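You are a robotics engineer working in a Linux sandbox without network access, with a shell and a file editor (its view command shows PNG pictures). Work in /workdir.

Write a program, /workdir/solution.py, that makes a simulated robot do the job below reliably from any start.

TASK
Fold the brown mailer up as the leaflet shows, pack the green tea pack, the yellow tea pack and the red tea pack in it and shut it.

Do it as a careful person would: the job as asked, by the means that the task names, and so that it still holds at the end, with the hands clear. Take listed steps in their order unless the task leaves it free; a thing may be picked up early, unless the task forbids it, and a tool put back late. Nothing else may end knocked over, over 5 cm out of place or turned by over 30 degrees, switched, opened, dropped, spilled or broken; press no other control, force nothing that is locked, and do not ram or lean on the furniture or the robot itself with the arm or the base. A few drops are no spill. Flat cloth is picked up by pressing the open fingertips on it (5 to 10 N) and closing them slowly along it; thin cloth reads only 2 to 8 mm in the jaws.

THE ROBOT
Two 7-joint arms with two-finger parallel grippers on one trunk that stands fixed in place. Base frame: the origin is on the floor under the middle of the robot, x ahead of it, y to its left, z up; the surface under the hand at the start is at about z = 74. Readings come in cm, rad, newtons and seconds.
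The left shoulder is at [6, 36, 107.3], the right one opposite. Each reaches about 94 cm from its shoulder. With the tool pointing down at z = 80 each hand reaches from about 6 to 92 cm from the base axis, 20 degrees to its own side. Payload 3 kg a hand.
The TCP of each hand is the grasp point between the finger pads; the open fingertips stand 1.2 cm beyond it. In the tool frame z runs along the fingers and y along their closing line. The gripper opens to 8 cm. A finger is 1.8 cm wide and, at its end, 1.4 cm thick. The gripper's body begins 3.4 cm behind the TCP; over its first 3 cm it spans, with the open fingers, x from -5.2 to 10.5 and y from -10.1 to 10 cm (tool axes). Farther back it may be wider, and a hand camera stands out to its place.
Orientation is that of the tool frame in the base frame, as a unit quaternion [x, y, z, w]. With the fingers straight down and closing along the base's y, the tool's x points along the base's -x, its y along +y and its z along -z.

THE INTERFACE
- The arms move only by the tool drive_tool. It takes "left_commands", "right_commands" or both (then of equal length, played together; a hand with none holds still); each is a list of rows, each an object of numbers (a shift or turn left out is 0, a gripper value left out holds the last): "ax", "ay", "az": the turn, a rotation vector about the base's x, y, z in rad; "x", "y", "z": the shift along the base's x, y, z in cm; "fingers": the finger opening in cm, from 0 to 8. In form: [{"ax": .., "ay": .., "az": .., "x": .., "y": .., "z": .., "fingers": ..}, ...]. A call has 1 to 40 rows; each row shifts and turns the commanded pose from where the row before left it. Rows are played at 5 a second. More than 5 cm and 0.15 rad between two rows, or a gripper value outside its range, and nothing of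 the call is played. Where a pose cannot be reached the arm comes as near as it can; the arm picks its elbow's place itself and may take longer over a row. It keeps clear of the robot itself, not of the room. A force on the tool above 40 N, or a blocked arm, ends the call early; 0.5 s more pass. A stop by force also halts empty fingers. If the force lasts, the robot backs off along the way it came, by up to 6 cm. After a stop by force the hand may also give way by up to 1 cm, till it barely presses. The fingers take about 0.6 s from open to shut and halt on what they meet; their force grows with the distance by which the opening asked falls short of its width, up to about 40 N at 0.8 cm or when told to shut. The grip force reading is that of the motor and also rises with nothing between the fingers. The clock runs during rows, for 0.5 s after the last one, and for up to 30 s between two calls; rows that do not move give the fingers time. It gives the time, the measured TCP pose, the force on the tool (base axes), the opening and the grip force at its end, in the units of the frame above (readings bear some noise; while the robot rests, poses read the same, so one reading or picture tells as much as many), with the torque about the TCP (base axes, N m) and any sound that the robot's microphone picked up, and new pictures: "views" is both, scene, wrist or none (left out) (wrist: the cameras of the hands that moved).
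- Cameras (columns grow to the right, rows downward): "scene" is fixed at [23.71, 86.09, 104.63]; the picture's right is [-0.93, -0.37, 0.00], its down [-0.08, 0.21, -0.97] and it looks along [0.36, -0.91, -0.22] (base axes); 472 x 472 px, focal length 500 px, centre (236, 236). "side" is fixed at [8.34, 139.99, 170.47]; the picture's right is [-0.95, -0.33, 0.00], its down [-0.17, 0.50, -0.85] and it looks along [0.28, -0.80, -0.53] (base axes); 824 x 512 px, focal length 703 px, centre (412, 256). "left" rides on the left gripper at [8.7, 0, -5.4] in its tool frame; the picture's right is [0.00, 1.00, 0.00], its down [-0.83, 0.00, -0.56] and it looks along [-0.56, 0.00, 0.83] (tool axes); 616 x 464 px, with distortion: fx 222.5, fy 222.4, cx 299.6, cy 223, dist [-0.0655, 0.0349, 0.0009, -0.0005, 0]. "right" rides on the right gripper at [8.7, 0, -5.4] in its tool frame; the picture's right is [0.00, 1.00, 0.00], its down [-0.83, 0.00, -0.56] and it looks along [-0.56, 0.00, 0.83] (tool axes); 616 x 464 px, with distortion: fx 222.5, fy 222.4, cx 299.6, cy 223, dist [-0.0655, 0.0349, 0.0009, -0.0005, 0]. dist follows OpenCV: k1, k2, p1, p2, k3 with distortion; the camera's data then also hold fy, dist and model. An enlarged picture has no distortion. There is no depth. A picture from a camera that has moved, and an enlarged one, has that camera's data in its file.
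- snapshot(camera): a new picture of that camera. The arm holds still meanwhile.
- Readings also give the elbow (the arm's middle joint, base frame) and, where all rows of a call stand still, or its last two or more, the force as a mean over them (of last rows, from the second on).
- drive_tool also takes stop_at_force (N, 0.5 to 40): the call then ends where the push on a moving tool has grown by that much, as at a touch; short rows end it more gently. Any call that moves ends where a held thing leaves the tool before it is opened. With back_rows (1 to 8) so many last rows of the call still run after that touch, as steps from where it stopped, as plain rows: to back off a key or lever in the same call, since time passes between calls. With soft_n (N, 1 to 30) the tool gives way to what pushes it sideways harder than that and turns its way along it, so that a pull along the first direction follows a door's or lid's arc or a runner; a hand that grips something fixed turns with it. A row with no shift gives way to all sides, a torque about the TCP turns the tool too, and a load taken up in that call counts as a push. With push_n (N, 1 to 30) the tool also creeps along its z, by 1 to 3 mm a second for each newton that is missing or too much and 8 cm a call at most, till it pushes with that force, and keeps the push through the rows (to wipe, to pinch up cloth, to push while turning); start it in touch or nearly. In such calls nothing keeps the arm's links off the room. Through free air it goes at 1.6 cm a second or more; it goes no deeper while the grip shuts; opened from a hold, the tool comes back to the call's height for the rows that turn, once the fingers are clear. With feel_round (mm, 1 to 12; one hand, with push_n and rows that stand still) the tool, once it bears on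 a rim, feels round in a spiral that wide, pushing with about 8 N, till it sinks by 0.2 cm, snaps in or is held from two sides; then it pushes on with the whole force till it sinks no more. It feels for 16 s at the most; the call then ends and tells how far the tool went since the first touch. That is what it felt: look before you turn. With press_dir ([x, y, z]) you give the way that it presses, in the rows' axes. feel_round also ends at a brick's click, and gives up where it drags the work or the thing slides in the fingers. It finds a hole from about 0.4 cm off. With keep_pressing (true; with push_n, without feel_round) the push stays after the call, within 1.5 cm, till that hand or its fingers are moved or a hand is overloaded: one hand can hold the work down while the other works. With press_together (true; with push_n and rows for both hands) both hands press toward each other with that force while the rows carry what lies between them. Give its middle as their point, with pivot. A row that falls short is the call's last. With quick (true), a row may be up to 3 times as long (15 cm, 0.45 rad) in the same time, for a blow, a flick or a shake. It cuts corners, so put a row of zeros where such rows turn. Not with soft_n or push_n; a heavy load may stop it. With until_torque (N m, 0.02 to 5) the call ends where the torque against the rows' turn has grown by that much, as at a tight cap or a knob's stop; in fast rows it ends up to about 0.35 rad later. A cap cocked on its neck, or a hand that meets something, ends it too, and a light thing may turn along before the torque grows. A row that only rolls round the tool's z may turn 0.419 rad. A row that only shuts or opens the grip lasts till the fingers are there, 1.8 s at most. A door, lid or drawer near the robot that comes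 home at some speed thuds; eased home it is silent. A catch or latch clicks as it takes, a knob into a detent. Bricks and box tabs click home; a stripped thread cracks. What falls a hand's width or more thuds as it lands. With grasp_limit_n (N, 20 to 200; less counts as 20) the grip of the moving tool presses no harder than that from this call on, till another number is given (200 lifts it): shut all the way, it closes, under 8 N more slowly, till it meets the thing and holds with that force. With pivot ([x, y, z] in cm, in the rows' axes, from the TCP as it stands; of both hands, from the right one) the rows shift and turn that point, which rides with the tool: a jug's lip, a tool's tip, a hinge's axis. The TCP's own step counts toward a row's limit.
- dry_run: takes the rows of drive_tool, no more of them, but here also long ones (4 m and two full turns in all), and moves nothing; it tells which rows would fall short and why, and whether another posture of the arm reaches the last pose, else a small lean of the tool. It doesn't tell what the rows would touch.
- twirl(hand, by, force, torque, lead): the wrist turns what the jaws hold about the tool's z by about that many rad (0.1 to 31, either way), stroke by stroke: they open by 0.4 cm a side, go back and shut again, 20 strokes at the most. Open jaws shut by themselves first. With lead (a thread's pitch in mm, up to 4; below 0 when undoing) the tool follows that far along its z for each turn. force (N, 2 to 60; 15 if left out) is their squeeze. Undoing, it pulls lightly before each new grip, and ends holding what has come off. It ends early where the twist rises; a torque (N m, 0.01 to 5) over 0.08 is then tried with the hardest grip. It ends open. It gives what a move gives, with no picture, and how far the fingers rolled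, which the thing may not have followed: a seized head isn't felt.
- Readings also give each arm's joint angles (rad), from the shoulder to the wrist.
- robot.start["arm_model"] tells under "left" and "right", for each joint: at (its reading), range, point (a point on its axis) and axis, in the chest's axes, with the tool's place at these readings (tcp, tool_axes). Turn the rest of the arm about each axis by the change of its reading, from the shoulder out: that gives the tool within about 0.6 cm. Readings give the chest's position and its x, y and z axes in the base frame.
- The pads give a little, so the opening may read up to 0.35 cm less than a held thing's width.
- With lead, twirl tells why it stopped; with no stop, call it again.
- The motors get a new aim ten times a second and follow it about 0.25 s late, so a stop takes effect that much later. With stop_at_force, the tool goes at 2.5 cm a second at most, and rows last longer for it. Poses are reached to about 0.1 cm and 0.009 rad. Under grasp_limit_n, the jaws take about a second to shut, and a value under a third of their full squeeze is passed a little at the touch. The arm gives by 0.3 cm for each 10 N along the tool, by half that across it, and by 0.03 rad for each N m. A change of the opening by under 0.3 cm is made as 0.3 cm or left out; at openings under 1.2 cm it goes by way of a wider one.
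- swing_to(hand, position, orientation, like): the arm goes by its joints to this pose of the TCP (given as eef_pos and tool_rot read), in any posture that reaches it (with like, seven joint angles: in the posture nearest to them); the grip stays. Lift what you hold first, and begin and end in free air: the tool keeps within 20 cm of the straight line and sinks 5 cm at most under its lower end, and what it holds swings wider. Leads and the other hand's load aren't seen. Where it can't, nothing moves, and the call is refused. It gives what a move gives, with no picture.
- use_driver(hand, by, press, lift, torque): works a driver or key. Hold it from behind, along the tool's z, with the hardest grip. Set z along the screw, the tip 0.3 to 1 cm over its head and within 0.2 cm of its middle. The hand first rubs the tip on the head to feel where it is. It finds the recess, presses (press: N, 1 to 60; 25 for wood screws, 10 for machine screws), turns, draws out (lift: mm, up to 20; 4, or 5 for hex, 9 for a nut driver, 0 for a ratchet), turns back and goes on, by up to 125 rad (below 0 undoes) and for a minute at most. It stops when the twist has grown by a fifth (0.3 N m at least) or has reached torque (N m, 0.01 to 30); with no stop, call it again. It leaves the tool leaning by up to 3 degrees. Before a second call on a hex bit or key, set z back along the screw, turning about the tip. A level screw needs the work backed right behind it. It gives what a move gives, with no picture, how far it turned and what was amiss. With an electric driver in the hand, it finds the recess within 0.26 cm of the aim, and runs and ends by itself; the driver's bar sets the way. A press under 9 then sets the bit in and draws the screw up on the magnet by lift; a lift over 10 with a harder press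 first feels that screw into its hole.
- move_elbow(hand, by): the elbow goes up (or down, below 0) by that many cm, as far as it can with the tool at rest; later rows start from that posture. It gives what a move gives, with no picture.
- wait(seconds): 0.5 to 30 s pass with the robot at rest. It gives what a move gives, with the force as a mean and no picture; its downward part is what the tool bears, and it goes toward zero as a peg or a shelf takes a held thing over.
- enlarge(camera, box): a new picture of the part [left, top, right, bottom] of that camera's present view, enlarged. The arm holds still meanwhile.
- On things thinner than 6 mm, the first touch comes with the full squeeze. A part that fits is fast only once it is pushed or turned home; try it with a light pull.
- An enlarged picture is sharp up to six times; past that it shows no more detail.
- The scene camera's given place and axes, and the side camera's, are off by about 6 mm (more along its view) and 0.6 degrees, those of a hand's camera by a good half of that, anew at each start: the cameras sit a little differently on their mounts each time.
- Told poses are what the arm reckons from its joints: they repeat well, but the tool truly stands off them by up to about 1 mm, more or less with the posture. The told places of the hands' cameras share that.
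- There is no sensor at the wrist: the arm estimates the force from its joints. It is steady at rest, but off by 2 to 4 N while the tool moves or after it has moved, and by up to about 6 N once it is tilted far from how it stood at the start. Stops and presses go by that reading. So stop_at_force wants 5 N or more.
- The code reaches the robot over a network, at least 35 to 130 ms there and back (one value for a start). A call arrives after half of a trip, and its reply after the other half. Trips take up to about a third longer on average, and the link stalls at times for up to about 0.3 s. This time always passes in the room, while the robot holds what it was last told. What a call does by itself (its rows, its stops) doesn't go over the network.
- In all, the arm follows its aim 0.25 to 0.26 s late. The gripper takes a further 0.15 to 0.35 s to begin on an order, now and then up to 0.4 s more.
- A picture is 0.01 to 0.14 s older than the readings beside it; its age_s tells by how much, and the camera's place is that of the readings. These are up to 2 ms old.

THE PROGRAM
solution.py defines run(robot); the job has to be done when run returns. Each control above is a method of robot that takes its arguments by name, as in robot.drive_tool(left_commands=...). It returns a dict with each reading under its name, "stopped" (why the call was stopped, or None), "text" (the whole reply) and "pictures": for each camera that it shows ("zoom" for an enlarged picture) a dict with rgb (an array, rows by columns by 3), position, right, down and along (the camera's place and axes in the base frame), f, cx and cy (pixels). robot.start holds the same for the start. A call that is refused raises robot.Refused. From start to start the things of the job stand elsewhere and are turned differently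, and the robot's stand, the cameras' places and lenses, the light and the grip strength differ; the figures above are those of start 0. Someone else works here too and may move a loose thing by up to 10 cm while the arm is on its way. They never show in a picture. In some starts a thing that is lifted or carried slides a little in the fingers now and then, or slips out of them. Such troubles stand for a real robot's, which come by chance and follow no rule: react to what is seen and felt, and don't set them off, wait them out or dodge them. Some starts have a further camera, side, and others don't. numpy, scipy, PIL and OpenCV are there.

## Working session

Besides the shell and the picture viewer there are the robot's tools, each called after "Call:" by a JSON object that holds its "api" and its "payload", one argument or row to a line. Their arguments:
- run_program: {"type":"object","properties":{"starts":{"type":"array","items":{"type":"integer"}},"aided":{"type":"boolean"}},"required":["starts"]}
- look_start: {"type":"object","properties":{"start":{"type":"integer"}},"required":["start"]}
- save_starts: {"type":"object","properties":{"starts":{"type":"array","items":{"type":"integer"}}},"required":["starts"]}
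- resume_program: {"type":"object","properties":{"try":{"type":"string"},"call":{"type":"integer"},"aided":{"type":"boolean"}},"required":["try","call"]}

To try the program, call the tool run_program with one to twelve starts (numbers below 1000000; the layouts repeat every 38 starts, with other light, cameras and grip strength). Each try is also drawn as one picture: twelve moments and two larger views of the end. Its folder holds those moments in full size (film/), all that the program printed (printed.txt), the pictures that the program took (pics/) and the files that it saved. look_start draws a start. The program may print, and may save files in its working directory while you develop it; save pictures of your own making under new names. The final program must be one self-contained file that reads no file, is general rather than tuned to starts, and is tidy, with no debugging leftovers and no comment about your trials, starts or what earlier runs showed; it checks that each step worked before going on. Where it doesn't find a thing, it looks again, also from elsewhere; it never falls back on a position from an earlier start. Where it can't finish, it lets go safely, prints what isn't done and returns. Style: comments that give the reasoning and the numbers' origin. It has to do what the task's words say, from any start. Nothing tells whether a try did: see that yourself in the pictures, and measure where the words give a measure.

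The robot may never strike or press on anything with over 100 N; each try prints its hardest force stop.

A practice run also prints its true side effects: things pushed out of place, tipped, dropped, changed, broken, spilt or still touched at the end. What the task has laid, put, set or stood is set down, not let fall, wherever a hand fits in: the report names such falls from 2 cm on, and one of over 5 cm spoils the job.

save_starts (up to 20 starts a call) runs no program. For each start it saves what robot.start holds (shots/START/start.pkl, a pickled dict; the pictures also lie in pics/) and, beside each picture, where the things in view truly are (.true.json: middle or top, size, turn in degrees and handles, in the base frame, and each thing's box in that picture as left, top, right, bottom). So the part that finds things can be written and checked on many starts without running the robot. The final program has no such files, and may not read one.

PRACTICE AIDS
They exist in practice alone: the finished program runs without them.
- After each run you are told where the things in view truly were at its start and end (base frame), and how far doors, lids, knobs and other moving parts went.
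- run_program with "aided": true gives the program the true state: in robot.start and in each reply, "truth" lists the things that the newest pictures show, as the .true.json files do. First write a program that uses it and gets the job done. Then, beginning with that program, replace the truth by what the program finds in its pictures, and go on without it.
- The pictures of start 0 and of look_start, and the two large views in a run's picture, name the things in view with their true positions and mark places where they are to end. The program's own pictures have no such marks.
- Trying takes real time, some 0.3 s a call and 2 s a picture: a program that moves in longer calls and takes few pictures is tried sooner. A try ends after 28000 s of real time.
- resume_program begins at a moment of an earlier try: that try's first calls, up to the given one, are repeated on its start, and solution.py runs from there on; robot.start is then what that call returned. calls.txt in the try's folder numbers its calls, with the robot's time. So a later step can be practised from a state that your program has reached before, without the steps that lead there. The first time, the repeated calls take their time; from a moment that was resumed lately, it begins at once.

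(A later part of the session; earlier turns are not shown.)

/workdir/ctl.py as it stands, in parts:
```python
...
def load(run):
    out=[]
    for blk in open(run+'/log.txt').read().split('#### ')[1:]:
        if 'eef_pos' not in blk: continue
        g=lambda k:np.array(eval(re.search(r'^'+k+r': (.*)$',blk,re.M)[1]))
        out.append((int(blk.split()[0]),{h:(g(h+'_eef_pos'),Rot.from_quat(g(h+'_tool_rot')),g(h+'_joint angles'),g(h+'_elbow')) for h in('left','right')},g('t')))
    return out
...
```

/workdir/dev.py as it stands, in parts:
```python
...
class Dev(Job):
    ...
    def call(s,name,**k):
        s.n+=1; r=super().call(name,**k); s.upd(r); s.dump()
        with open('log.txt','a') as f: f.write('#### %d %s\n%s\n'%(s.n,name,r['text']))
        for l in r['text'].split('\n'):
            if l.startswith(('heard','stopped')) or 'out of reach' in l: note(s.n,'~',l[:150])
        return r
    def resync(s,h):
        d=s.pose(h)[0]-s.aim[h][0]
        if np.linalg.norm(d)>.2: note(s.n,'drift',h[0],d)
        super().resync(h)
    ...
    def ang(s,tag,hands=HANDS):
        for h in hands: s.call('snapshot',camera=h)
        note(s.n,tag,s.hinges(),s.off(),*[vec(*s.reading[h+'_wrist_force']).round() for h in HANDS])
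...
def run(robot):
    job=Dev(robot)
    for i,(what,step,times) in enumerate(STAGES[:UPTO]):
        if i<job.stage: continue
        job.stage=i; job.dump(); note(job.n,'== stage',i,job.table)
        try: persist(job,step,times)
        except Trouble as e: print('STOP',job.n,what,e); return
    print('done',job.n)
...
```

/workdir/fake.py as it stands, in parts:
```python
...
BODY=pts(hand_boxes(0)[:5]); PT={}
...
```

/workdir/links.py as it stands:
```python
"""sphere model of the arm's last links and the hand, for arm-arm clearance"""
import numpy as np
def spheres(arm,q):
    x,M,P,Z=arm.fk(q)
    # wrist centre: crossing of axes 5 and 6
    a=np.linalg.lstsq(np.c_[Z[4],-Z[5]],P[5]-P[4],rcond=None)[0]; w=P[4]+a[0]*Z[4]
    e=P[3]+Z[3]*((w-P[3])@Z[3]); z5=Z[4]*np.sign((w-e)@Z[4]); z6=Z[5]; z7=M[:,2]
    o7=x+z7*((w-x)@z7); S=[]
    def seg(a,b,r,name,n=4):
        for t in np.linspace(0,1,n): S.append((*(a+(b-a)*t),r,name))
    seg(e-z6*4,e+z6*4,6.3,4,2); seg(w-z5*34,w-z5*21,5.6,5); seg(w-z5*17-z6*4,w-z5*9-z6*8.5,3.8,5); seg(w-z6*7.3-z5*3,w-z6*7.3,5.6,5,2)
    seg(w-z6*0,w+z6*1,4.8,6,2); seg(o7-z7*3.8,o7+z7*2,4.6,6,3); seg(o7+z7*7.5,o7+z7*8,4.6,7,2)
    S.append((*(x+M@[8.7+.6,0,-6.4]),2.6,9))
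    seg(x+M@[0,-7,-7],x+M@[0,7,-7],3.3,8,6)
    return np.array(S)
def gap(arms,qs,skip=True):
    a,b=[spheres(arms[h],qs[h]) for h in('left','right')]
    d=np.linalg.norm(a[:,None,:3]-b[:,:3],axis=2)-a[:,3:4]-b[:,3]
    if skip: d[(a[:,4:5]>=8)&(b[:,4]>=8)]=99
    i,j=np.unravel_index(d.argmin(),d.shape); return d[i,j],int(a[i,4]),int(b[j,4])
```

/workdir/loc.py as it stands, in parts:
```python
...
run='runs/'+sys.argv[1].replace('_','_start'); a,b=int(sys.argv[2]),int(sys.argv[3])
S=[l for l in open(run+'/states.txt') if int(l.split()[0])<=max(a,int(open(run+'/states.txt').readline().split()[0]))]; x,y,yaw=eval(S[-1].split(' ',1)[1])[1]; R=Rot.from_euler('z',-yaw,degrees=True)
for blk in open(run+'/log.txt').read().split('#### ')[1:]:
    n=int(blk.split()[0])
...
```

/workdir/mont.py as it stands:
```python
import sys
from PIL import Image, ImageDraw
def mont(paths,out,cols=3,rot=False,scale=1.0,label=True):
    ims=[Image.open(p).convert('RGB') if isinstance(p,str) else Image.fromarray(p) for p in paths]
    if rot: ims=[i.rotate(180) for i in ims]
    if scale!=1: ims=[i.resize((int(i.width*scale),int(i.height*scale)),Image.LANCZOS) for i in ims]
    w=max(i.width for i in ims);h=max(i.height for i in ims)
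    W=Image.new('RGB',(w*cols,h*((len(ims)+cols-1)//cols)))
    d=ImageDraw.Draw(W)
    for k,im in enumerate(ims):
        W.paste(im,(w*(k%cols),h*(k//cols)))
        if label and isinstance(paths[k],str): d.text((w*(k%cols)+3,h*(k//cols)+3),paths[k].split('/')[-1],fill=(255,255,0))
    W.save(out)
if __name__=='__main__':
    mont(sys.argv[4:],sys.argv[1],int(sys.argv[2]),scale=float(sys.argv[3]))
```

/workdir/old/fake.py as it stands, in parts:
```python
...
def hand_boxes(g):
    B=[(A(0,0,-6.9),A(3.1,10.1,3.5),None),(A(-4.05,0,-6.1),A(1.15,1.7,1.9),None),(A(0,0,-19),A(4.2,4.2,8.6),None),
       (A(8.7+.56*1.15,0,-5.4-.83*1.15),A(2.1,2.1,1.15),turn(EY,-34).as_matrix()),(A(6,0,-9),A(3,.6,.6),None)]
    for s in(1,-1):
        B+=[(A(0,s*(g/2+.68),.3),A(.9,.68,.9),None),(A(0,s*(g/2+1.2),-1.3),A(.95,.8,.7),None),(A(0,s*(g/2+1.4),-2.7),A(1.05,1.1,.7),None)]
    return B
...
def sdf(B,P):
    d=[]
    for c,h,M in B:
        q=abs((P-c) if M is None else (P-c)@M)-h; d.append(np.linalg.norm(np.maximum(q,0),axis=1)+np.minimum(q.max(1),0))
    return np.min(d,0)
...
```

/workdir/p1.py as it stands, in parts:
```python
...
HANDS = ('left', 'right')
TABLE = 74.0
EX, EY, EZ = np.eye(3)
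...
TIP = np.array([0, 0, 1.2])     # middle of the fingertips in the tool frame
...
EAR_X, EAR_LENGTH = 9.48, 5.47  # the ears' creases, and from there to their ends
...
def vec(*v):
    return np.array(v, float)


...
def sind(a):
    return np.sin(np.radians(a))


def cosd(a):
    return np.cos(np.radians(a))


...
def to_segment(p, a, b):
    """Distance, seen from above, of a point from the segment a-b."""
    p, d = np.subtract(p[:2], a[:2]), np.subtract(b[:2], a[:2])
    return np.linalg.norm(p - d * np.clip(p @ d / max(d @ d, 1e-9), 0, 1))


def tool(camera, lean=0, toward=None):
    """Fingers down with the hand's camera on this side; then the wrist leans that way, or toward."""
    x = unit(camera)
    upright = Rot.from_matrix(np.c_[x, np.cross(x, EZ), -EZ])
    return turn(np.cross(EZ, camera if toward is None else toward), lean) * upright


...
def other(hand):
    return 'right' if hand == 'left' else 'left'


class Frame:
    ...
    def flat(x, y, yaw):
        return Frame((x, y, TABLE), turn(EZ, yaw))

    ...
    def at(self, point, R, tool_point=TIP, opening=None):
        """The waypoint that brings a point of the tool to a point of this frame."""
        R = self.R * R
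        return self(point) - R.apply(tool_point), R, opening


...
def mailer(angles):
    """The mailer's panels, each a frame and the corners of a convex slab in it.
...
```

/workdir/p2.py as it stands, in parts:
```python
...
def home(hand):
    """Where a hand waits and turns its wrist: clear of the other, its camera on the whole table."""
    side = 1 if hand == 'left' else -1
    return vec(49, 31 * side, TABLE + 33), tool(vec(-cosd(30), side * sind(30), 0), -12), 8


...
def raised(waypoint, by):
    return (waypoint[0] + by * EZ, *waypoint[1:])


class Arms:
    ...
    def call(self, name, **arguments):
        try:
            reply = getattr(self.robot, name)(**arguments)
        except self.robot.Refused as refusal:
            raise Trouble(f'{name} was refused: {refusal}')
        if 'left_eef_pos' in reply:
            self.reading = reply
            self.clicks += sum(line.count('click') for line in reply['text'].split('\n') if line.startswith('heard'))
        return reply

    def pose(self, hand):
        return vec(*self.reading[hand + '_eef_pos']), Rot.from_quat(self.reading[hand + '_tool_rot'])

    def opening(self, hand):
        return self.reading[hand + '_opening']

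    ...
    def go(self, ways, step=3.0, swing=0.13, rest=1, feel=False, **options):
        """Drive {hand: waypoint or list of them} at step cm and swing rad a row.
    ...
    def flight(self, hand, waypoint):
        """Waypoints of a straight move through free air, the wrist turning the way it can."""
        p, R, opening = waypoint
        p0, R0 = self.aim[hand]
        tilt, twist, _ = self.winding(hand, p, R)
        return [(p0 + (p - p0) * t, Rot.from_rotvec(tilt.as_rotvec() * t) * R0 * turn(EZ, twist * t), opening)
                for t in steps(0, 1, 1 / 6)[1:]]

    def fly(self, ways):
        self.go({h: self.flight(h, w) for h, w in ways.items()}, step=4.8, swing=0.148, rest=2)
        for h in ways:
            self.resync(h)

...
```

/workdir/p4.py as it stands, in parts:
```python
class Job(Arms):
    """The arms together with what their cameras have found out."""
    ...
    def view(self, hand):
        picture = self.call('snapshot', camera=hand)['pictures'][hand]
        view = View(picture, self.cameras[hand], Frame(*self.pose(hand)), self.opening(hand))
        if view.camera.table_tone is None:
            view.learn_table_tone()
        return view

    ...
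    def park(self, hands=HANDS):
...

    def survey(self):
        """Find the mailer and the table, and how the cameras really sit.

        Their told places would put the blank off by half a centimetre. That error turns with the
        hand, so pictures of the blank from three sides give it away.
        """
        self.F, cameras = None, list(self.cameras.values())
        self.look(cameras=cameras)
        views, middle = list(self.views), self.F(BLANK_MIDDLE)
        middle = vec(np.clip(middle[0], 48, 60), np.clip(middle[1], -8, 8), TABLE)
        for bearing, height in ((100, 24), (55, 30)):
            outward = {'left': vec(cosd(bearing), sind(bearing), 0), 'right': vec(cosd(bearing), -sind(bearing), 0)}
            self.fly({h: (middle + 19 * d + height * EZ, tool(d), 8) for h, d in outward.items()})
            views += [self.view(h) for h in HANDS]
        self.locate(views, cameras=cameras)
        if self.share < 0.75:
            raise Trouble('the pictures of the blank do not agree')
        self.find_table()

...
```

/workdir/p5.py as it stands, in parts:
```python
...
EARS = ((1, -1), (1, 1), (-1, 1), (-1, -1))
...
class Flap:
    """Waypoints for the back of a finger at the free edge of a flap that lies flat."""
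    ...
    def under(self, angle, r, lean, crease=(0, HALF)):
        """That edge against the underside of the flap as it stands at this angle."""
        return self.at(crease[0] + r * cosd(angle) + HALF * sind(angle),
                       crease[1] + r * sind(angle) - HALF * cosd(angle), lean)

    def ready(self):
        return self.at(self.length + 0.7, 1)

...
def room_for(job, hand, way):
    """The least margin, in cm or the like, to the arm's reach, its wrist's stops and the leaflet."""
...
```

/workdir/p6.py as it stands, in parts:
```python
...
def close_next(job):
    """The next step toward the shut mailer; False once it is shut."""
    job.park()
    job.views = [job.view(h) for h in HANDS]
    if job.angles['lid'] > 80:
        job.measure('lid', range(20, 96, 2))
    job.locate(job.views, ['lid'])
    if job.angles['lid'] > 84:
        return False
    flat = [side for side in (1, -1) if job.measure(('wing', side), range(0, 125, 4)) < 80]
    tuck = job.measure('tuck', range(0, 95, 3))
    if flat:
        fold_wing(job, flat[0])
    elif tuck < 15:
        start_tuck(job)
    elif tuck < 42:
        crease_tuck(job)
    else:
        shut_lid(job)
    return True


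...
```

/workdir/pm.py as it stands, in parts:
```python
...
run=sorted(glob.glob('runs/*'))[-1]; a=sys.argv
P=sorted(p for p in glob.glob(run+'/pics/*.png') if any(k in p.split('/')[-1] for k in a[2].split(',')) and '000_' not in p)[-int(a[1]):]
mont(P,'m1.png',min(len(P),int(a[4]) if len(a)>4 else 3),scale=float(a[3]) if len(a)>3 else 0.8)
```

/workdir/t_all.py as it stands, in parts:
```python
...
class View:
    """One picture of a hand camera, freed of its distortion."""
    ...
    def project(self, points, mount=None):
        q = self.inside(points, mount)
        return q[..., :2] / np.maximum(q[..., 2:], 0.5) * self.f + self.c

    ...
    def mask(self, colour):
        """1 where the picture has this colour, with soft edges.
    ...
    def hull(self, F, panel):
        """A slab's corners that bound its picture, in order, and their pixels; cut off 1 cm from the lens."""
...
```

```bash
cd /workdir; cat > rv.py <<'E'
"""offline views of a run: from rv import *; j=job_at('069_26',n); v=view_at('069_26',n,j)"""
import re,glob,json,pickle,sys
from PIL import Image
exec(''.join(open('/workdir/p%d.py'%i).read() for i in range(1,7)))
from mont import mont
np.set_printoptions(precision=2,suppress=True,legacy='1.25')
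def rdir(run): return glob.glob('/workdir/runs/'+run.replace('_','_start'))[0]
_L={}
def calls(run):
    if run not in _L:
        out={}; last=None; pics=sorted((p for p in glob.glob(rdir(run)+'/pics/*.png') if '/000_' not in p),key=lambda p:int(p.split('/')[-1].split('_')[0])); k=0
        B=open(rdir(run)+'/log.txt').read().split('#### ')[1:]; ns=sum(b.split()[1]=='snapshot' for b in B); pics=pics[-ns:]
        for b in B:
            n=int(b.split()[0])
            if 'eef_pos' in b: last={m[1]:eval(m[2]) for m in re.finditer(r'^((?:left|right)_[\w ]+): (.*)$',b,re.M)}
            out[n]=[last,None]
            if b.split()[1]=='snapshot': out[n][1]=pics[k]; k+=1
        _L[run]=out
    return _L[run]
class R0:
    Refused=KeyError
    def __init__(s): s.start=pickle.load(open('/workdir/shots/0/start.pkl','rb'))
def job_at(run,n):
    j=Job(R0()); S=[l for l in open(rdir(run)+'/states.txt') if int(l.split()[0])<=n][-1]
    _,F,j.angles,j.table,cams,j.packed=eval(S.split(' ',1)[1])[:6]; j.F=Frame.flat(*F)
    for c,(m,t) in zip(j.cameras.values(),cams): c.mount=vec(*m); c.table_tone=vec(*t)
    return j
def view_at(run,n,j):
    r,p=calls(run)[n]; h=p.split('_')[-1][:-4]; pic=json.load(open(p[:-3]+'json')); pic['rgb']=np.array(Image.open(p).convert('RGB'))
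    v=View(pic,j.cameras[h],Frame(r[h+'_eef_pos'],Rot.from_quat(r[h+'_tool_rot'])),r[h+'_opening'])
    v.rgb=cv2.undistort(pic['rgb'],vec((v.f[0],0,v.c[0]),(0,v.f[1],v.c[1]),(0,0,1)),vec(*pic['dist'])); v.hand=h; return v
def draw(v,j,angles=None,zoom=2.5,size=(220,170),colours=('brown',),gain=1):
    c=v.project(j.F((0,3,6))); x0,y0=int(np.clip(c[0]-size[0]/2,0,616-size[0])),int(np.clip(c[1]-size[1]/2,0,464-size[1]))
    crop=lambda a:cv2.resize(a[y0:y0+size[1],x0:x0+size[0]],None,fx=zoom,fy=zoom,interpolation=cv2.INTER_LINEAR)
    im=np.clip(crop(v.rgb).astype('f4')*gain,0,255).astype('u1')
    for k in colours: cv2.drawContours(im,cv2.findContours((crop(v.mask(k))>.5).astype('u1'),cv2.RETR_LIST,1)[0],-1,(255,255,255))
    for panel in mailer(angles or j.angles):
        px=v.hull(j.F,panel)[1]
        if len(px): cv2.polylines(im,[np.rint((px-(x0,y0)+.5)*zoom).astype('i4')],True,(0,255,255))
    return im
E
python - <<'E'
from rv import *
j=job_at('069_26',391); V=[view_at('069_26',n,j) for n in (390,391)]; A={**j.angles,('wing',1):96,('wing',-1):95}
mont([draw(v,j,A) for v in V]+[draw(v,j,{'lid':500},gain=2,colours=()) if 0 else cv2.resize(v.rgb,(550,425)) for v in V],'m1.png',2)
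E
```

```text
(no output)
```

View /workdir/m1.png

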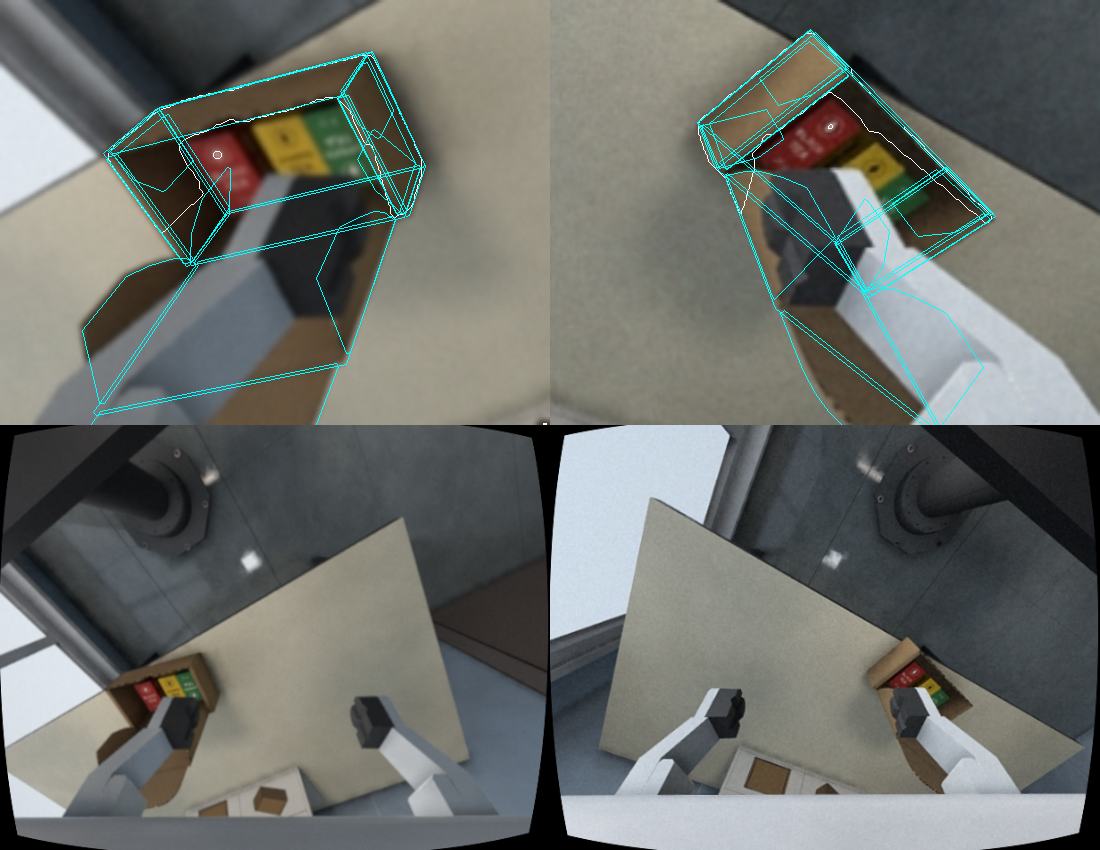

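```bash
cd /workdir; python - <<'E'
s=open('p4.py').read()
s=s.replace('''    def survey(self):''','''    def face(self):
        """New pictures of the standing mailer, whose lid the fingers hide from home."""
        self.park()
        outward = {'left': vec(-sind(25), cosd(25), 0), 'right': vec(-sind(25), -cosd(25), 0)}
        self.fly({h: (vec(54, 0, TABLE + 33) + 27 * d, tool(d, 25), 8) for h, d in outward.items()})
        self.views = [self.view(h) for h in HANDS]
        self.fly({h: home(h) for h in HANDS})

    def survey(self):''')
open('p4.py','w').write(s)
s=open('p6.py').read()
s=s.replace('''    job.park()
    job.views = [job.view(h) for h in HANDS]
    if job.angles['lid'] > 80:''','''    job.face()
    if job.angles['lid'] > 80:''')
open('p6.py','w').write(s)
E
./mk res 069_start26 340; grep -n "^340 \|^34[0-3] " runs/069_start26/calls.txt | head; wc -l runs/069_start26/calls.txt; sed -n '229,236p' runs/069_start26/calls.txt
```

```text
340:340 628.4 s snapshot
341:341 628.5 s snapshot
342:342 628.8 s snapshot
343:343 628.8 s snapshot
638 runs/069_start26/calls.txt
229 407.1 s drive_tool
230 410.5 s drive_tool
231 413.0 s drive_tool
232 415.0 s drive_tool
233 416.3 s drive_tool
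234 420.7 s drive_tool
235 425.4 s drive_tool
236 427.2 s drive_tool
```

```bash
cd /workdir; ./mk res 069_start26 341; grep -c . solution.py; grep "^STATE" solution.py | cut -c1-200
```

```text
1145
STATE=(4, (56.690861242937835, -0.35020260015854343, -103.70623514244498), {('ear', 1, -1): 90.0, ('ear', 1, 1): 120.0, ('ear', -1, 1): 115.0, ('ear', -1, -1): 90.0, ('wall', -1): 90.0, ('wall', 1): 9
```

Call:
{"api": "resume_program", "payload": {
  "try": "069_start26",
  "call": 341,
  "aided": true
}}

```text
start 26: the program ran to its end; ended at 865 s after 111 calls; force stops 0; side effects: none; picture: runs/070_start26/film.png
truly, at the start (base frame, cm): brown mailer middle [59.0, -10.0, 74.1], turned -91.0 degrees; green tea pack middle [79.3, 19.6, 75.5], turned -99.0 degrees; brown mailer inside top [59.4, -10.0, 74.3], turned -91.0 degrees; yellow tea pack middle [70.9, -37.1, 75.5], turned 90.0 degrees; red tea pack middle [87.6, -27.3, 75.5], turned 176.0 degrees; brown mailer left inner wall middle [59.3, 9.1, 74.1], turned to 0.0 degrees (shut 90.0, open 0.0); brown mailer left wall top middle [59.2, 5.9, 74.1], turned to 0.0 degrees (shut 90.0, open 0.0); brown mailer left front ear middle [50.5, 2.2, 74.1], turned to -0.0 degrees (shut 90.0, open 0.0); brown mailer left outer wall middle [59.2, 2.7, 74.1], turned to -0.0 degrees (shut 90.0, open 0.0); brown mailer left back ear middle [67.8, 2.0, 74.1], turned to 0.0 degrees (shut 90.0, open 0.0); brown mailer front wall middle [50.3, -9.9, 74.1], turned to -0.0 degrees (shut 90.0, open 0.0); brown mailer right front ear middle [50.2, -22.0, 74.1], turned to -0.0 degrees (shut 90.0, open 0.0); brown mailer right inner wall middle [58.8, -29.2, 74.1], turned to 0.0 degrees (shut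 90.0, open 0.0); brown mailer right wall top middle [58.8, -26.0, 74.1], turned to 0.0 degrees (shut 90.0, open 0.0); brown mailer back wall middle [67.8, -10.1, 74.1], turned to -0.0 degrees (shut 90.0, open 0.0); brown mailer left lid wing middle [76.7, 0.6, 74.1], turned to 0.0 degrees (shut 90.0, open 0.0)
truly, at the end (base frame, cm): brown mailer middle [58.4, -0.8, 74.1], turned -103.0 degrees; green tea pack middle [59.9, 4.9, 75.8], turned -103.0 degrees; yellow tea pack middle [58.8, 1.0, 75.8], turned 77.0 degrees; red tea pack middle [57.4, -4.8, 75.8], turned 77.0 degrees; brown mailer right wall top middle [56.3, -10.1, 80.0], turned to 89.4 degrees (shut 90.0, open 0.0); brown mailer right outer wall middle [56.2, -10.4, 77.1], turned to 89.5 degrees (shut 90.0, open 0.0); brown mailer left wall top middle [60.6, 8.5, 80.0], turned to 88.2 degrees (shut 90.0, open 0.0); brown mailer right inner wall middle [56.4, -9.7, 77.1], turned to 89.9 degrees (shut 90.0, open 0.0); brown mailer right lid wing middle [56.5, -9.0, 77.6], turned to 97.5 degrees (shut 90.0, open 0.0); brown mailer left outer wall middle [60.7, 8.8, 77.1], turned to 89.5 degrees (shut 90.0, open 0.0); brown mailer left lid wing middle [60.4, 7.5, 77.6], turned to 95.3 degrees (shut 90.0, open 0.0); brown mailer left inner wall middle [60.5, 8.1, 77.1], turned to 91.1 degrees (shut 90.0, open 0.0); brown mailer left back ear middle [63.7, 7.7, 76.9], turned to 89.5 degrees (shut 90.0, open 0.0); brown mailer lid middle [58.5, -0.8, 79.7], turned to 91.0 degrees (shut 90.0, open 0.0); brown mailer front wall middle [52.7, 0.5, 77.0], turned to 89.2 degrees (shut 90.0, open 0.0); brown mailer tuck flap middle [52.9, 0.5, 76.9], turned to 88.5 degrees (shut 90.0, open 0.0)
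truly, parts that move: brown mailer left inner wall turns from 90 (shut) to 0 (open) degrees: 0 at the start, 0 to 110.1 on the way, 91.1 at the end; brown mailer left wall top turns from 90 (shut) to 0 (open) degrees: 0 at the start, 0 to 91.4 on the way, 88.2 at the end; brown mailer left front ear turns from 90 (shut) to 0 (open) degrees: -0 at the start, -0 to 92.2 on the way, 89.5 at the end; brown mailer left outer wall turns from 90 (shut) to 0 (open) degrees: -0 at the start, -0 to 90 on the way, 89.5 at the end; brown mailer left back ear turns from 90 (shut) to 0 (open) degrees: 0 at the start, 0 to 92.7 on the way, 89.5 at the end; brown mailer front wall turns from 90 (shut) to 0 (open) degrees: -0 at the start, -0 to 91.5 on the way, 89.2 at the end; brown mailer right front ear turns from 90 (shut) to 0 (open) degrees: -0 at the start, -0 to 89.6 on the way, 89.5 at the end; brown mailer right inner wall turns from 90 (shut) to 0 (open) degrees: 0 at the start, 0 to 111 on the way, 89.9 at the end
done 452
```

```bash
cd /workdir; python nv.py 070 | cut -c1-330; python - <<'E'
from rv import *
C=calls('070_26'); N=[n for n in C if C[n][1]]; print(N)
ims=[]
for a in (N[4:6],N[12:14],N[-2:]):
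  for n in a:
    j=job_at('070_26',a[1]+1); ims.append(draw(view_at('070_26',n,j),j,zoom=2.2,size=(200,190)))
mont([ims[i] for i in (0,2,4,1,3,5)],'m1.png',3)
E
```

```text
## 070_start26
341 == stage 4 (50.0,98.0,-65.0,59.0) q.90 [-0.11 -0.12] -0.4 lid=-1 LFE=90 LIW=91 LOW=90 LWT=88 RIW=90 ROW=90 RWT=90 tuck 3
345 fold_wing 1 c.94 c.94 363 drift r [-0.09 0.25 0.] q.87 [-0.08 -0.1] 0.5 lid=-1 LFE=90 LIW=91 LOW=90 LWT=88 RIW=90 RLW=98 ROW=90 RWT=90 (wing,1) 108 tuck 3
371 fold_wing -1 q.89 [-0.16 -0.06] 0.4 lid=-0 LFE=90 LIW=91 LLW=95 LOW=90 LWT=88 RIW=90 RLW=98 ROW=90 RWT=90 (wing,1) 108 (wing,-1) 100 tuck 3
397 start_tuck q.89 [-0.04 -0.01] -0.2 lid=1 LFE=90 LIW=91 LLW=95 LOW=90 LWT=88 RIW=90 RLW=98 ROW=90 RWT=90 TF=19 (wing,1) 104 (wing,-1) 100 tuck 24
417 crease_tuck c.94 q.89 [-0.09 -0.07] -0.2 lid=2 LFE=90 LIW=91 LLW=95 LOW=90 LWT=88 L=2 RIW=90 RLW=98 ROW=90 RWT=90 TF=54 (wing,1) 108 (wing,-1) 104 tuck 54
433 shut_lid 449 drift l [0.12 0.18 0.17] lid 86 q.89 [-0.06 -0.05] -0.1 lid=85 FW=89 LBE=90 LFE=90 LIW=91 LLW=95 LOW=90 LWT=88 L=91 RIW=90 RLW=98 ROW=90 RWT=89 TF=88
[343, 344, 348, 350, 369, 370, 374, 376, 395, 396, 400, 402, 415, 416, 420, 422, 431, 432, 436, 438, 450, 451]
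```

View /workdir/m1.png

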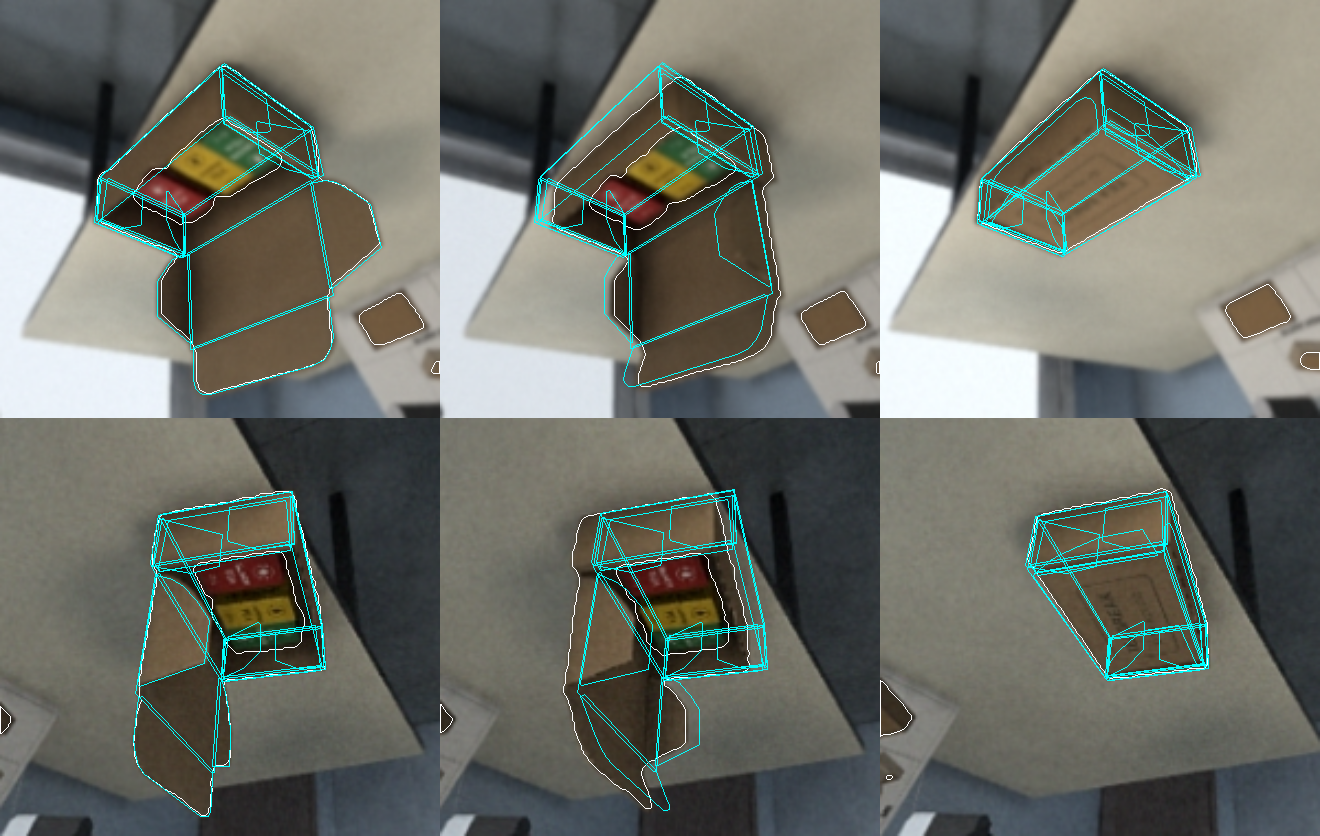

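```bash
cd /workdir
python nv.py 065_4 | head -12 | cut -c1-400; cat fake.py
```

```text
## 065_start4
0 == stage 0 None q.94 [-0.13 -0.01] 0.1 
11 == stage 1 (35,85,-50,74) q.87 [-0.09 0.01] 0.2 
16 set_aside yellow q.87 [-0.11 0.02] 0.2 
32 set_aside red q.87 [-0.08 0.02] 0.3 
49 fold_ear [(1,-1),(1,1) !62 right hand out of reach,approached as far as the arm can: ro
62 let_go q.89 [-0.12 -0.01] 0.5 LFE=6
69 fold_ear [(1,-1),(1,1) !82 right hand out of reach,approached as far as the arm can: ro
82 let_go q.89 [-0.15 0.] -0.1 LFE=54
89 fold_ear [(1,-1),(1,1) !94 stopped in row 4 (left hand):  40 N (the readings are from a
94 let_go q.91 [-0.15 -0.] -0.0 LFE=54
101 fold_ear [(1,-1),(1,1) !114 right hand out of reach,approached as far as the arm can: ro
"""kinematic stand-in for the whole job: joint margins and clearances per step. fake.py N [N...] [-v]"""
import numpy as np,pickle,sys,json,glob,os,traceback
def where(): return ' '.join('%s:%d'%(f.name,f.lineno) for f in traceback.extract_stack() if f.filename=='<string>' and f.name not in('call','go'))
G={}; exec(''.join(open('p%d.py'%i).read() for i in range(1,7)),G); globals().update(G)
O={}; exec(open('old/core.py').read(),O); Arm=O['Arm']; A=vec
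from links import gap
from cs import truth
exec(open('old/fake.py').read().split('from links import gap')[1].split('class Fake')[0])
FAR=dict(zip(range(38),[91,78,92,77,84,90,81,79,78,90,91,87,94,95,83,85,89,86,86,84,88,81,89,81,90,102,99,82,87,80,80,89,94,88,95,88,89,82]))
BODY=pts(hand_boxes(0)[:5]); PT={}
class Fake:
    Refused=KeyError
    def __init__(s,n):
        s.start=pickle.load(open('/workdir/shots/%d/start.pkl'%n,'rb')); s.arm={h:Arm(s.start,h) for h in HANDS}
        s.p={h:(A(*s.start[h+'_eef_pos']),Rot.from_quat(s.start[h+'_tool_rot'])) for h in HANDS}; s.g={h:8 for h in HANDS}; s.q={h:s.arm[h].q0 for h in HANDS}; s.tag='start'; s.log={}; s.t=0; s.n=0; s.w=.26; s.last=None
    def reply(s):
        r={'stopped':None,'text':'heard: click, click'}; s.n+=1
        for h in HANDS: r.update({h+'_eef_pos':s.p[h][0],h+'_tool_rot':s.p[h][1].as_quat(),h+'_joint angles':s.q[h],h+'_opening':max(s.w,s.g[h])})
        return r
    def swing_to(s,hand,position,orientation,like):
        s.p[hand]=(A(*position),Rot.from_quat(orientation)); s.q[hand]=s.arm[hand].ik(*s.p[hand],like,6,0)[0]; s.t+=2; return s.reply()
    def wait(s,seconds): s.t+=seconds; return s.reply()
    def drive_tool(s,**k):
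        R={h:k[h+'_commands'] for h in HANDS if h+'_commands' in k}; m=s.log.setdefault(s.tag,{'left':(9,0),'right':(9,0),'hh':99,'ww':(99,),'z':99,'v':(0,''),'el':0})
        for i in range(len(next(iter(R.values())))):
            s.t+=.2; moved=0
            for h in R:
                r=R[h][i]; d=A(*[r.get(a,0) for a in('x','y','z','ax','ay','az')]); s.g[h]=r.get('fingers',s.g[h])
                assert np.linalg.norm(d[:3])<5 and np.linalg.norm(d[3:])<.15
                if not d.any(): continue
                s.p[h]=(s.p[h][0]+d[:3],Rot.from_rotvec(d[3:])*s.p[h][1]); moved=1
                s.q[h],e=s.arm[h].ik(*s.p[h],q0:=s.q[h],4,0); m["v"]=max(m["v"],(abs(s.q[h]-q0).max()/max(np.linalg.norm(d[:3])/30,np.linalg.norm(d[3:]),.03),h[0]+str(1+abs(s.q[h]-q0).argmax()))); m["el"]=max(m["el"],abs(s.arm[h].fk(s.q[h])[2][3][1])); L=s.arm[h].lim
                if hasattr(s,'V'): s.V[h]=max(s.V[h],abs(s.q[h]-q0).max()/max(np.linalg.norm(d[:3])/30,np.linalg.norm(d[3:]),.03)); s.E[h]=max(s.E[h],abs(s.arm[h].fk(s.q[h])[2][3][1]))
                m[h]=min(m[h],(e,1+int(np.minimum(s.q[h]-L[:,0],L[:,1]-s.q[h]).argmin())))
                if e<float(os.environ.get('M',-99)) and s.last!=(s.n,h): s.last=(s.n,h); print('  ',s.tag,s.n,h,round(e,2),s.p[h][0].round(1),s.p[h][1].apply(EX).round(2),s.p[h][1].apply(EZ).round(2),s.q[h].round(2),where())
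                m['z']=min(m['z'],(s.p[h][1].apply(BODY)+s.p[h][0])[:,2].min()-TABLE)
            (a,Ra),(b,Rb)=s.p['left'],s.p['right']
            if moved:
                w=gap(s.arm,s.q); m['ww']=min(m['ww'],w)
                if w[0]<float(os.environ.get('W',-99)) and s.last!=s.n: s.last=s.n; print('  ',s.tag,s.n,'links',np.round(w,1),a.round(1),b.round(1),where())
            if moved and np.linalg.norm(a-b)<32:
                Ba,Bb=hand_boxes(s.g['left']),hand_boxes(s.g['right'])
                m['hh']=min(m['hh'],sdf(Bb,Rb.inv().apply(Ra.apply(BODY)+a-b)).min(),sdf(Ba,Ra.inv().apply(Rb.apply(BODY)+b-a)).min())
        s.t+=.5
        return s.reply()
class FJob(Job):
    def view(s,h): return None
    def confirm(s,hands): pass
    def locate(s,*a,**k): s.share=1; s.F=s.F or s.F0; s.angles.setdefault('lid',0)
    def measure(s,c,ch): return s.angles.setdefault(c,0)
    def find_table(s): s.table=s.table0
    def find_pack(s,c,*a): return s.packs[c][0]
def wrapf(name):
    f=G[name]
    def g(job,*a):
        r=job.robot; r.tag='%d %s%s'%(len(r.log),name,''.join(str(x)[:1] for x in a if isinstance(x,(str,int)))); r.w=3.85 if name in('set_aside','put_in') else .26
        f(job,*a)
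        if name=='set_aside':
            F,z=job.packs[a[0]]; p=job.aim[min(HANDS,key=lambda h:job.aim[h][0][2])][0]; job.packs[a[0]]=(Frame.flat(*p[:2],F.yaw),z)
        if name=='put_in': job.done.append(a[0])
    G[name]=g
for name in 'set_aside put_in fold_ear slide_blank raise_walls roll_side lock_side fold_wing start_tuck crease_tuck shut_lid'.split(): wrapf(name)
G['is_packed']=lambda job,c:c in job.done
def trial(n,upto=9,verbose=False,setup=None):
    r=Fake(n); j=FJob(r); T=truth(n); m=T['brown mailer']; j.F0=Frame.flat(*m['centre'][:2],m['yaw']); j.table0=(min(51,FAR[n]-48),FAR[n],-50 if m['centre'][1]>6 else -58,54 if m['centre'][1]<-4 else 62); j.done=[]
    j.packs={c:(Frame.flat(*T[c+' tea pack']['centre'][:2],T[c+' tea pack']['yaw']),dict(zip('xyz',PACK_SIZE))) for c in PACKS}
    if setup: setup(j)
    out=''
    try:
        for _,step,times in G['STAGES'][:upto]:
            for i in range(times):
                if not step(j): break
    except Trouble as e: out='TROUBLE %s'%e
    if verbose:
        for k,m in r.log.items(): print('%-18s'%k,'L %.2f j%d R %.2f j%d'%(*m['left'],*m['right']),'hh %.1f links %.1f'%(m['hh'],m['ww'][0]),m['ww'][1:],'z %.1f'%m['z'],'v %.1f %s'%m['v'],'el %.0f'%m['el'])
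    w=lambda k:min(r.log.items(),key=lambda o:o[1][k]); t,m=max(r.log.items(),key=lambda o:o[1]['v']); out='v%.1f %s@%s '%(*m['v'],t.replace(' ','')[:9])+out
    return '%d '%n+''.join(k.split()[-1][1].replace('e','p') for k in r.log)+' '+' '.join('%s %s@%s'%(k[0],np.round(np.ravel(w(k)[1][k])[0],2 if k in HANDS else 1),w(k)[0].replace(' ','')[:9]) for k in('left','right','hh','ww'))+' '+out
if __name__=='__main__':
    for n in sys.argv[1:]:
        if n[0]!='-': print(trial(int(n),2 if '-l' in sys.argv else 9,'-v' in sys.argv),flush=True)
```

```bash
cd /workdir; cat > e.py <<'E'
def run(robot):
    job=Dev(robot); plans=[]
    for (sx, sy), hand, camera, X, hold_camera in product(EARS, HANDS, (-1, 1), (11.6, 16), (-1, 1)):
        flap = Flap(job.F, (sx * EAR_X, sy * 8.3), sx, EAR_LENGTH, camera)
        way = [flap.ready(), flap.under(158, 4.3, 10)]
        hold = job.F.at((-sx * X, 0, 0.02), tool(hold_camera * EY), TIP, 8)
        apart = min(min(to_segment(w[0], job.shoulder[other(hand)], hold[0]), to_segment(hold[0], job.shoulder[hand], w[0])) for w in way)
        crossed = (hold[0] - way[1][0])[1] * (1 if hand == 'left' else -1) > 6
        room = min(room_for(job, hand, way), room_for(job, other(hand), [hold]), apart - 14, 4) - 10 * crossed
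        plans.append((room - 0.1 * (camera + hold_camera) - 0.02 * X, (sx, sy), hand, flap, hold,way,(camera,X,hold_camera,round(apart,1))))
    import time
    print(job.F.p,job.F.yaw)
    for i,(sc,ear,hand,flap,hold,way,info) in enumerate(sorted(plans,key=lambda p:-p[0])[:10]):
        ways={h:job.flight(h,(home(h)[0],w[0][1],None))+[raised(w[0],8)]+w for h,w in ((hand,way),(other(hand),[hold]))}
        rows,_=job.rows(ways,100,3); t=time.time()
        r=job.call('dry_run',**{h+'_commands':r for h,r in rows.items()})
        print('%.1f'%sc,ear,hand,info,'%.1fs'%(time.time()-t),r['text'][:330] ,list(r) if i==0 else '')
E
./mk res 065_start4 49 e.py
```

```text
(no output)
```

Call:
{"api": "resume_program", "payload": {
  "try": "065_start4",
  "call": 49
}}

```text
start 4: the program ran to its end; ended at 79 s after 10 calls; force stops 0; side effects: none; picture: runs/071_start4/film.png
truly, at the start (base frame, cm): brown mailer middle [59.9, 8.0, 74.1], turned 1.0 degrees; green tea pack middle [45.6, 41.2, 75.5], turned -51.0 degrees; brown mailer inside top [59.9, 8.4, 74.3], turned 1.0 degrees; yellow tea pack middle [48.0, -24.5, 75.5], turned 66.0 degrees; red tea pack middle [41.0, -8.4, 75.5], turned -149.0 degrees; brown mailer tuck flap middle [59.5, 33.7, 74.1], turned to -0.0 degrees (shut 90.0, open 0.0); brown mailer front wall middle [60.0, -0.8, 74.1], turned to 0.0 degrees (shut 90.0, open 0.0); brown mailer left front ear middle [47.9, -0.9, 74.1], turned to -0.0 degrees (shut 90.0, open 0.0); brown mailer lid middle [59.6, 25.4, 74.1], turned to -0.0 degrees (shut 90.0, open 0.0); brown mailer left lid wing middle [48.8, 25.4, 74.1], turned to 0.0 degrees (shut 90.0, open 0.0); brown mailer right lid wing middle [70.5, 25.7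, 74.1], turned to 0.0 degrees (shut 90.0, open 0.0); brown mailer right front ear middle [72.1, -0.5, 74.1], turned to -0.0 degrees (shut 90.0, open 0.0); brown mailer left outer wall middle [47.1, 7.8, 74.1], turned to -0.0 degrees (shut 90.0, open 0.0); brown mailer back wall middle [59.8, 16.8, 74.1], turned to -0.0 degrees (shut 90.0, open 0.0); brown mailer left wall top middle [43.9, 7.7, 74.1], turned to 0.0 degrees (shut 90.0, open 0.0); brown mailer left back ear middle [47.7, 16.4, 74.1], turned to 0.0 degrees (shut 90.0, open 0.0)
truly, at the end (base frame, cm): brown mailer middle [59.9, 8.0, 74.1], turned 1.0 degrees; green tea pack middle [45.6, 41.2, 75.5], turned -51.0 degrees; brown mailer inside top [59.9, 8.4, 74.3], turned 1.0 degrees; yellow tea pack middle [51.1, -33.0, 75.5], turned 66.0 degrees; red tea pack middle [43.0, -40.1, 75.5], turned -149.0 degrees; brown mailer left lid wing middle [48.8, 25.4, 74.1], turned to 0.0 degrees (shut 90.0, open 0.0); brown mailer tuck flap middle [59.5, 33.7, 74.1], turned to -0.0 degrees (shut 90.0, open 0.0); brown mailer lid middle [59.6, 25.4, 74.1], turned to -0.0 degrees (shut 90.0, open 0.0); brown mailer left back ear middle [47.7, 16.4, 74.1], turned to 0.0 degrees (shut 90.0, open 0.0); brown mailer back wall middle [59.8, 16.8, 74.1], turned to -0.0 degrees (shut 90.0, open 0.0); brown mailer right lid wing middle [70.5, 25.7, 74.1], turned to 0.0 degrees (shut 90.0, open 0.0); brown mailer left outer wall middle [47.1, 7.8, 74.1], turned to -0.0 degrees (shut 90.0, open 0.0); brown mailer left wall top middle [43.9, 7.7, 74.1], turned to 0.0 degrees (shut 90.0, open 0.0); brown mailer left inner wall middle [40.7, 7.7, 74.1], turned to 0.0 degrees (shut 90.0, open 0.0); brown mailer right back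 ear middle [71.9, 16.8, 74.1], turned to 0.0 degrees (shut 90.0, open 0.0); brown mailer left front ear middle [47.9, -0.9, 74.1], turned to -0.0 degrees (shut 90.0, open 0.0)
truly, parts that move: brown mailer tuck flap turns from 90 (shut) to 0 (open) degrees: -0 at the start, -0 to -0 on the way, -0 at the end; brown mailer front wall turns from 90 (shut) to 0 (open) degrees: 0 at the start, 0 to 0 on the way, 0 at the end; brown mailer left front ear turns from 90 (shut) to 0 (open) degrees: -0 at the start, -0 to -0 on the way, -0 at the end; brown mailer lid turns from 90 (shut) to 0 (open) degrees: -0 at the start, -0 to -0 on the way, -0 at the end; brown mailer left lid wing turns from 90 (shut) to 0 (open) degrees: 0 at the start, 0 to 0 on the way, 0 at the end; brown mailer right lid wing turns from 90 (shut) to 0 (open) degrees: 0 at the start, 0 to 0 on the way, 0 at the end; brown mailer right front ear turns from 90 (shut) to 0 (open) degrees: -0 at the start, -0 to -0 on the way, -0 at the end; brown mailer left outer wall turns from 90 (shut) to 0 (open) degrees: -0 at the start, -0 to -0 on the way, -0 at the end
[60.01  7.98 74.  ] 0.7762255760941758
0.9 (-1, -1) right (-1, 11.6, 1, 15.1) 0.3s right hand would fall short: row 9 (row 9: the arm would meet the other arm; short by 0.5 cm and 0.017 rad; another posture of the arm reaches the last pose) ['stopped', 'text', 'right hand would fall short', 'pictures']
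0.7 (-1, -1) right (-1, 16, 1, 16.5) 0.1s every row is in reach 
0.0 (-1, -1) right (-1, 16, -1, 16.5) 0.1s every row is in reach 
0.0 (1, 1) left (-1, 16, -1, 15.2) 0.1s every row is in reach 
-0.2 (1, 1) left (1, 16, -1, 15.2) 0.1s every row is in reach 
-0.2 (1, 1) left (-1, 11.6, -1, 13.8) 0.1s every row is in reach 
-0.2 (-1, -1) right (-1, 11.6, -1, 15.1) 0.4s right hand would fall short: row 9 (row 9: the arm would meet the other arm; short by 1.7 cm and 0.035 rad; another posture of the arm reaches the last pose) 
-0.3 (-1, 1) left (1, 11.6, -1, 17.2) 0.1s every row is in reach 
-0.4 (1, 1) left (1, 11.6, -1, 13.8) 0.1s every row is in reach 
-0.9 (1, -1) right (-1, 11.6, 1, 16.4) 0.1s every row is in reach
```

```bash
cd /workdir; sed -n '/from links import gap/,/class Fake/p' old/fake.py; python - <<'E'
from fake import *
F=Frame.flat(0,0,0)
for sy,camera,X,hc in product((-1,1),(-1,1),(11.6,14,16),(-1,1)):
    flap=Flap(F,(EAR_X,sy*8.3),1,EAR_LENGTH,camera); hold=F.at((-X,0,0.02),tool(hc*EY),TIP,8); m=99
    for w in [flap.under(a,4.3,10) for a in (90,110,130,145,158)]:
        (a,Ra),(b,Rb)=w[:2],hold[:2]; Ba,Bb=hand_boxes(0),hand_boxes(8)
        m=min(m,sdf(Bb,Rb.inv().apply(Ra.apply(BODY)+a-b)).min(),sdf(Ba,Ra.inv().apply(Rb.apply(BODY)+b-a)).min())
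    print((sy,camera,X,hc),'%.1f'%m,end=' | ')
E
```

```text
from links import gap
def hand_boxes(g):
    B=[(A(0,0,-6.9),A(3.1,10.1,3.5),None),(A(-4.05,0,-6.1),A(1.15,1.7,1.9),None),(A(0,0,-19),A(4.2,4.2,8.6),None),
       (A(8.7+.56*1.15,0,-5.4-.83*1.15),A(2.1,2.1,1.15),turn(EY,-34).as_matrix()),(A(6,0,-9),A(3,.6,.6),None)]
    for s in(1,-1):
        B+=[(A(0,s*(g/2+.68),.3),A(.9,.68,.9),None),(A(0,s*(g/2+1.2),-1.3),A(.95,.8,.7),None),(A(0,s*(g/2+1.4),-2.7),A(1.05,1.1,.7),None)]
    return B
def pts(B):
    o=[]
    for c,h,M in B:
        G=np.stack(np.meshgrid(*[np.linspace(-x,x,2+int(x*1.5)) for x in h]),-1).reshape(-1,3); G=G[(abs(G)>h-1e-6).sum(1)>=2]
        o.append(c+(G if M is None else G@M.T))
    return np.vstack(o)
def sdf(B,P):
    d=[]
    for c,h,M in B:
        q=abs((P-c) if M is None else (P-c)@M)-h; d.append(np.linalg.norm(np.maximum(q,0),axis=1)+np.minimum(q.max(1),0))
    return np.min(d,0)
class Fake:
(-1, -1, 11.6, -1) 2.1 | (-1, -1, 11.6, 1) 2.1 | (-1, -1, 14, -1) 2.7 | (-1, -1, 14, 1) 2.7 | (-1, -1, 16, -1) 4.2 | (-1, -1, 16, 1) 4.2 | (-1, 1, 11.6, -1) 2.1 | (-1, 1, 11.6, 1) 2.1 | (-1, 1, 14, -1) 2.7 | (-1, 1, 14, 1) 2.7 | (-1, 1, 16, -1) 4.2 | (-1, 1, 16, 1) 4.2 | (1, -1, 11.6, -1) 2.1 | (1, -1, 11.6, 1) 2.1 | (1, -1, 14, -1) 2.7 | (1, -1, 14, 1) 2.7 | (1, -1, 16, -1) 4.2 | (1, -1, 16, 1) 4.2 | (1, 1, 11.6, -1) 2.1 | (1, 1, 11.6, 1) 2.1 | (1, 1, 14, -1) 2.7 | (1, 1, 14, 1) 2.7 | (1, 1, 16, -1) 4.2 | (1, 1, 16, 1) 4.2 | 
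```

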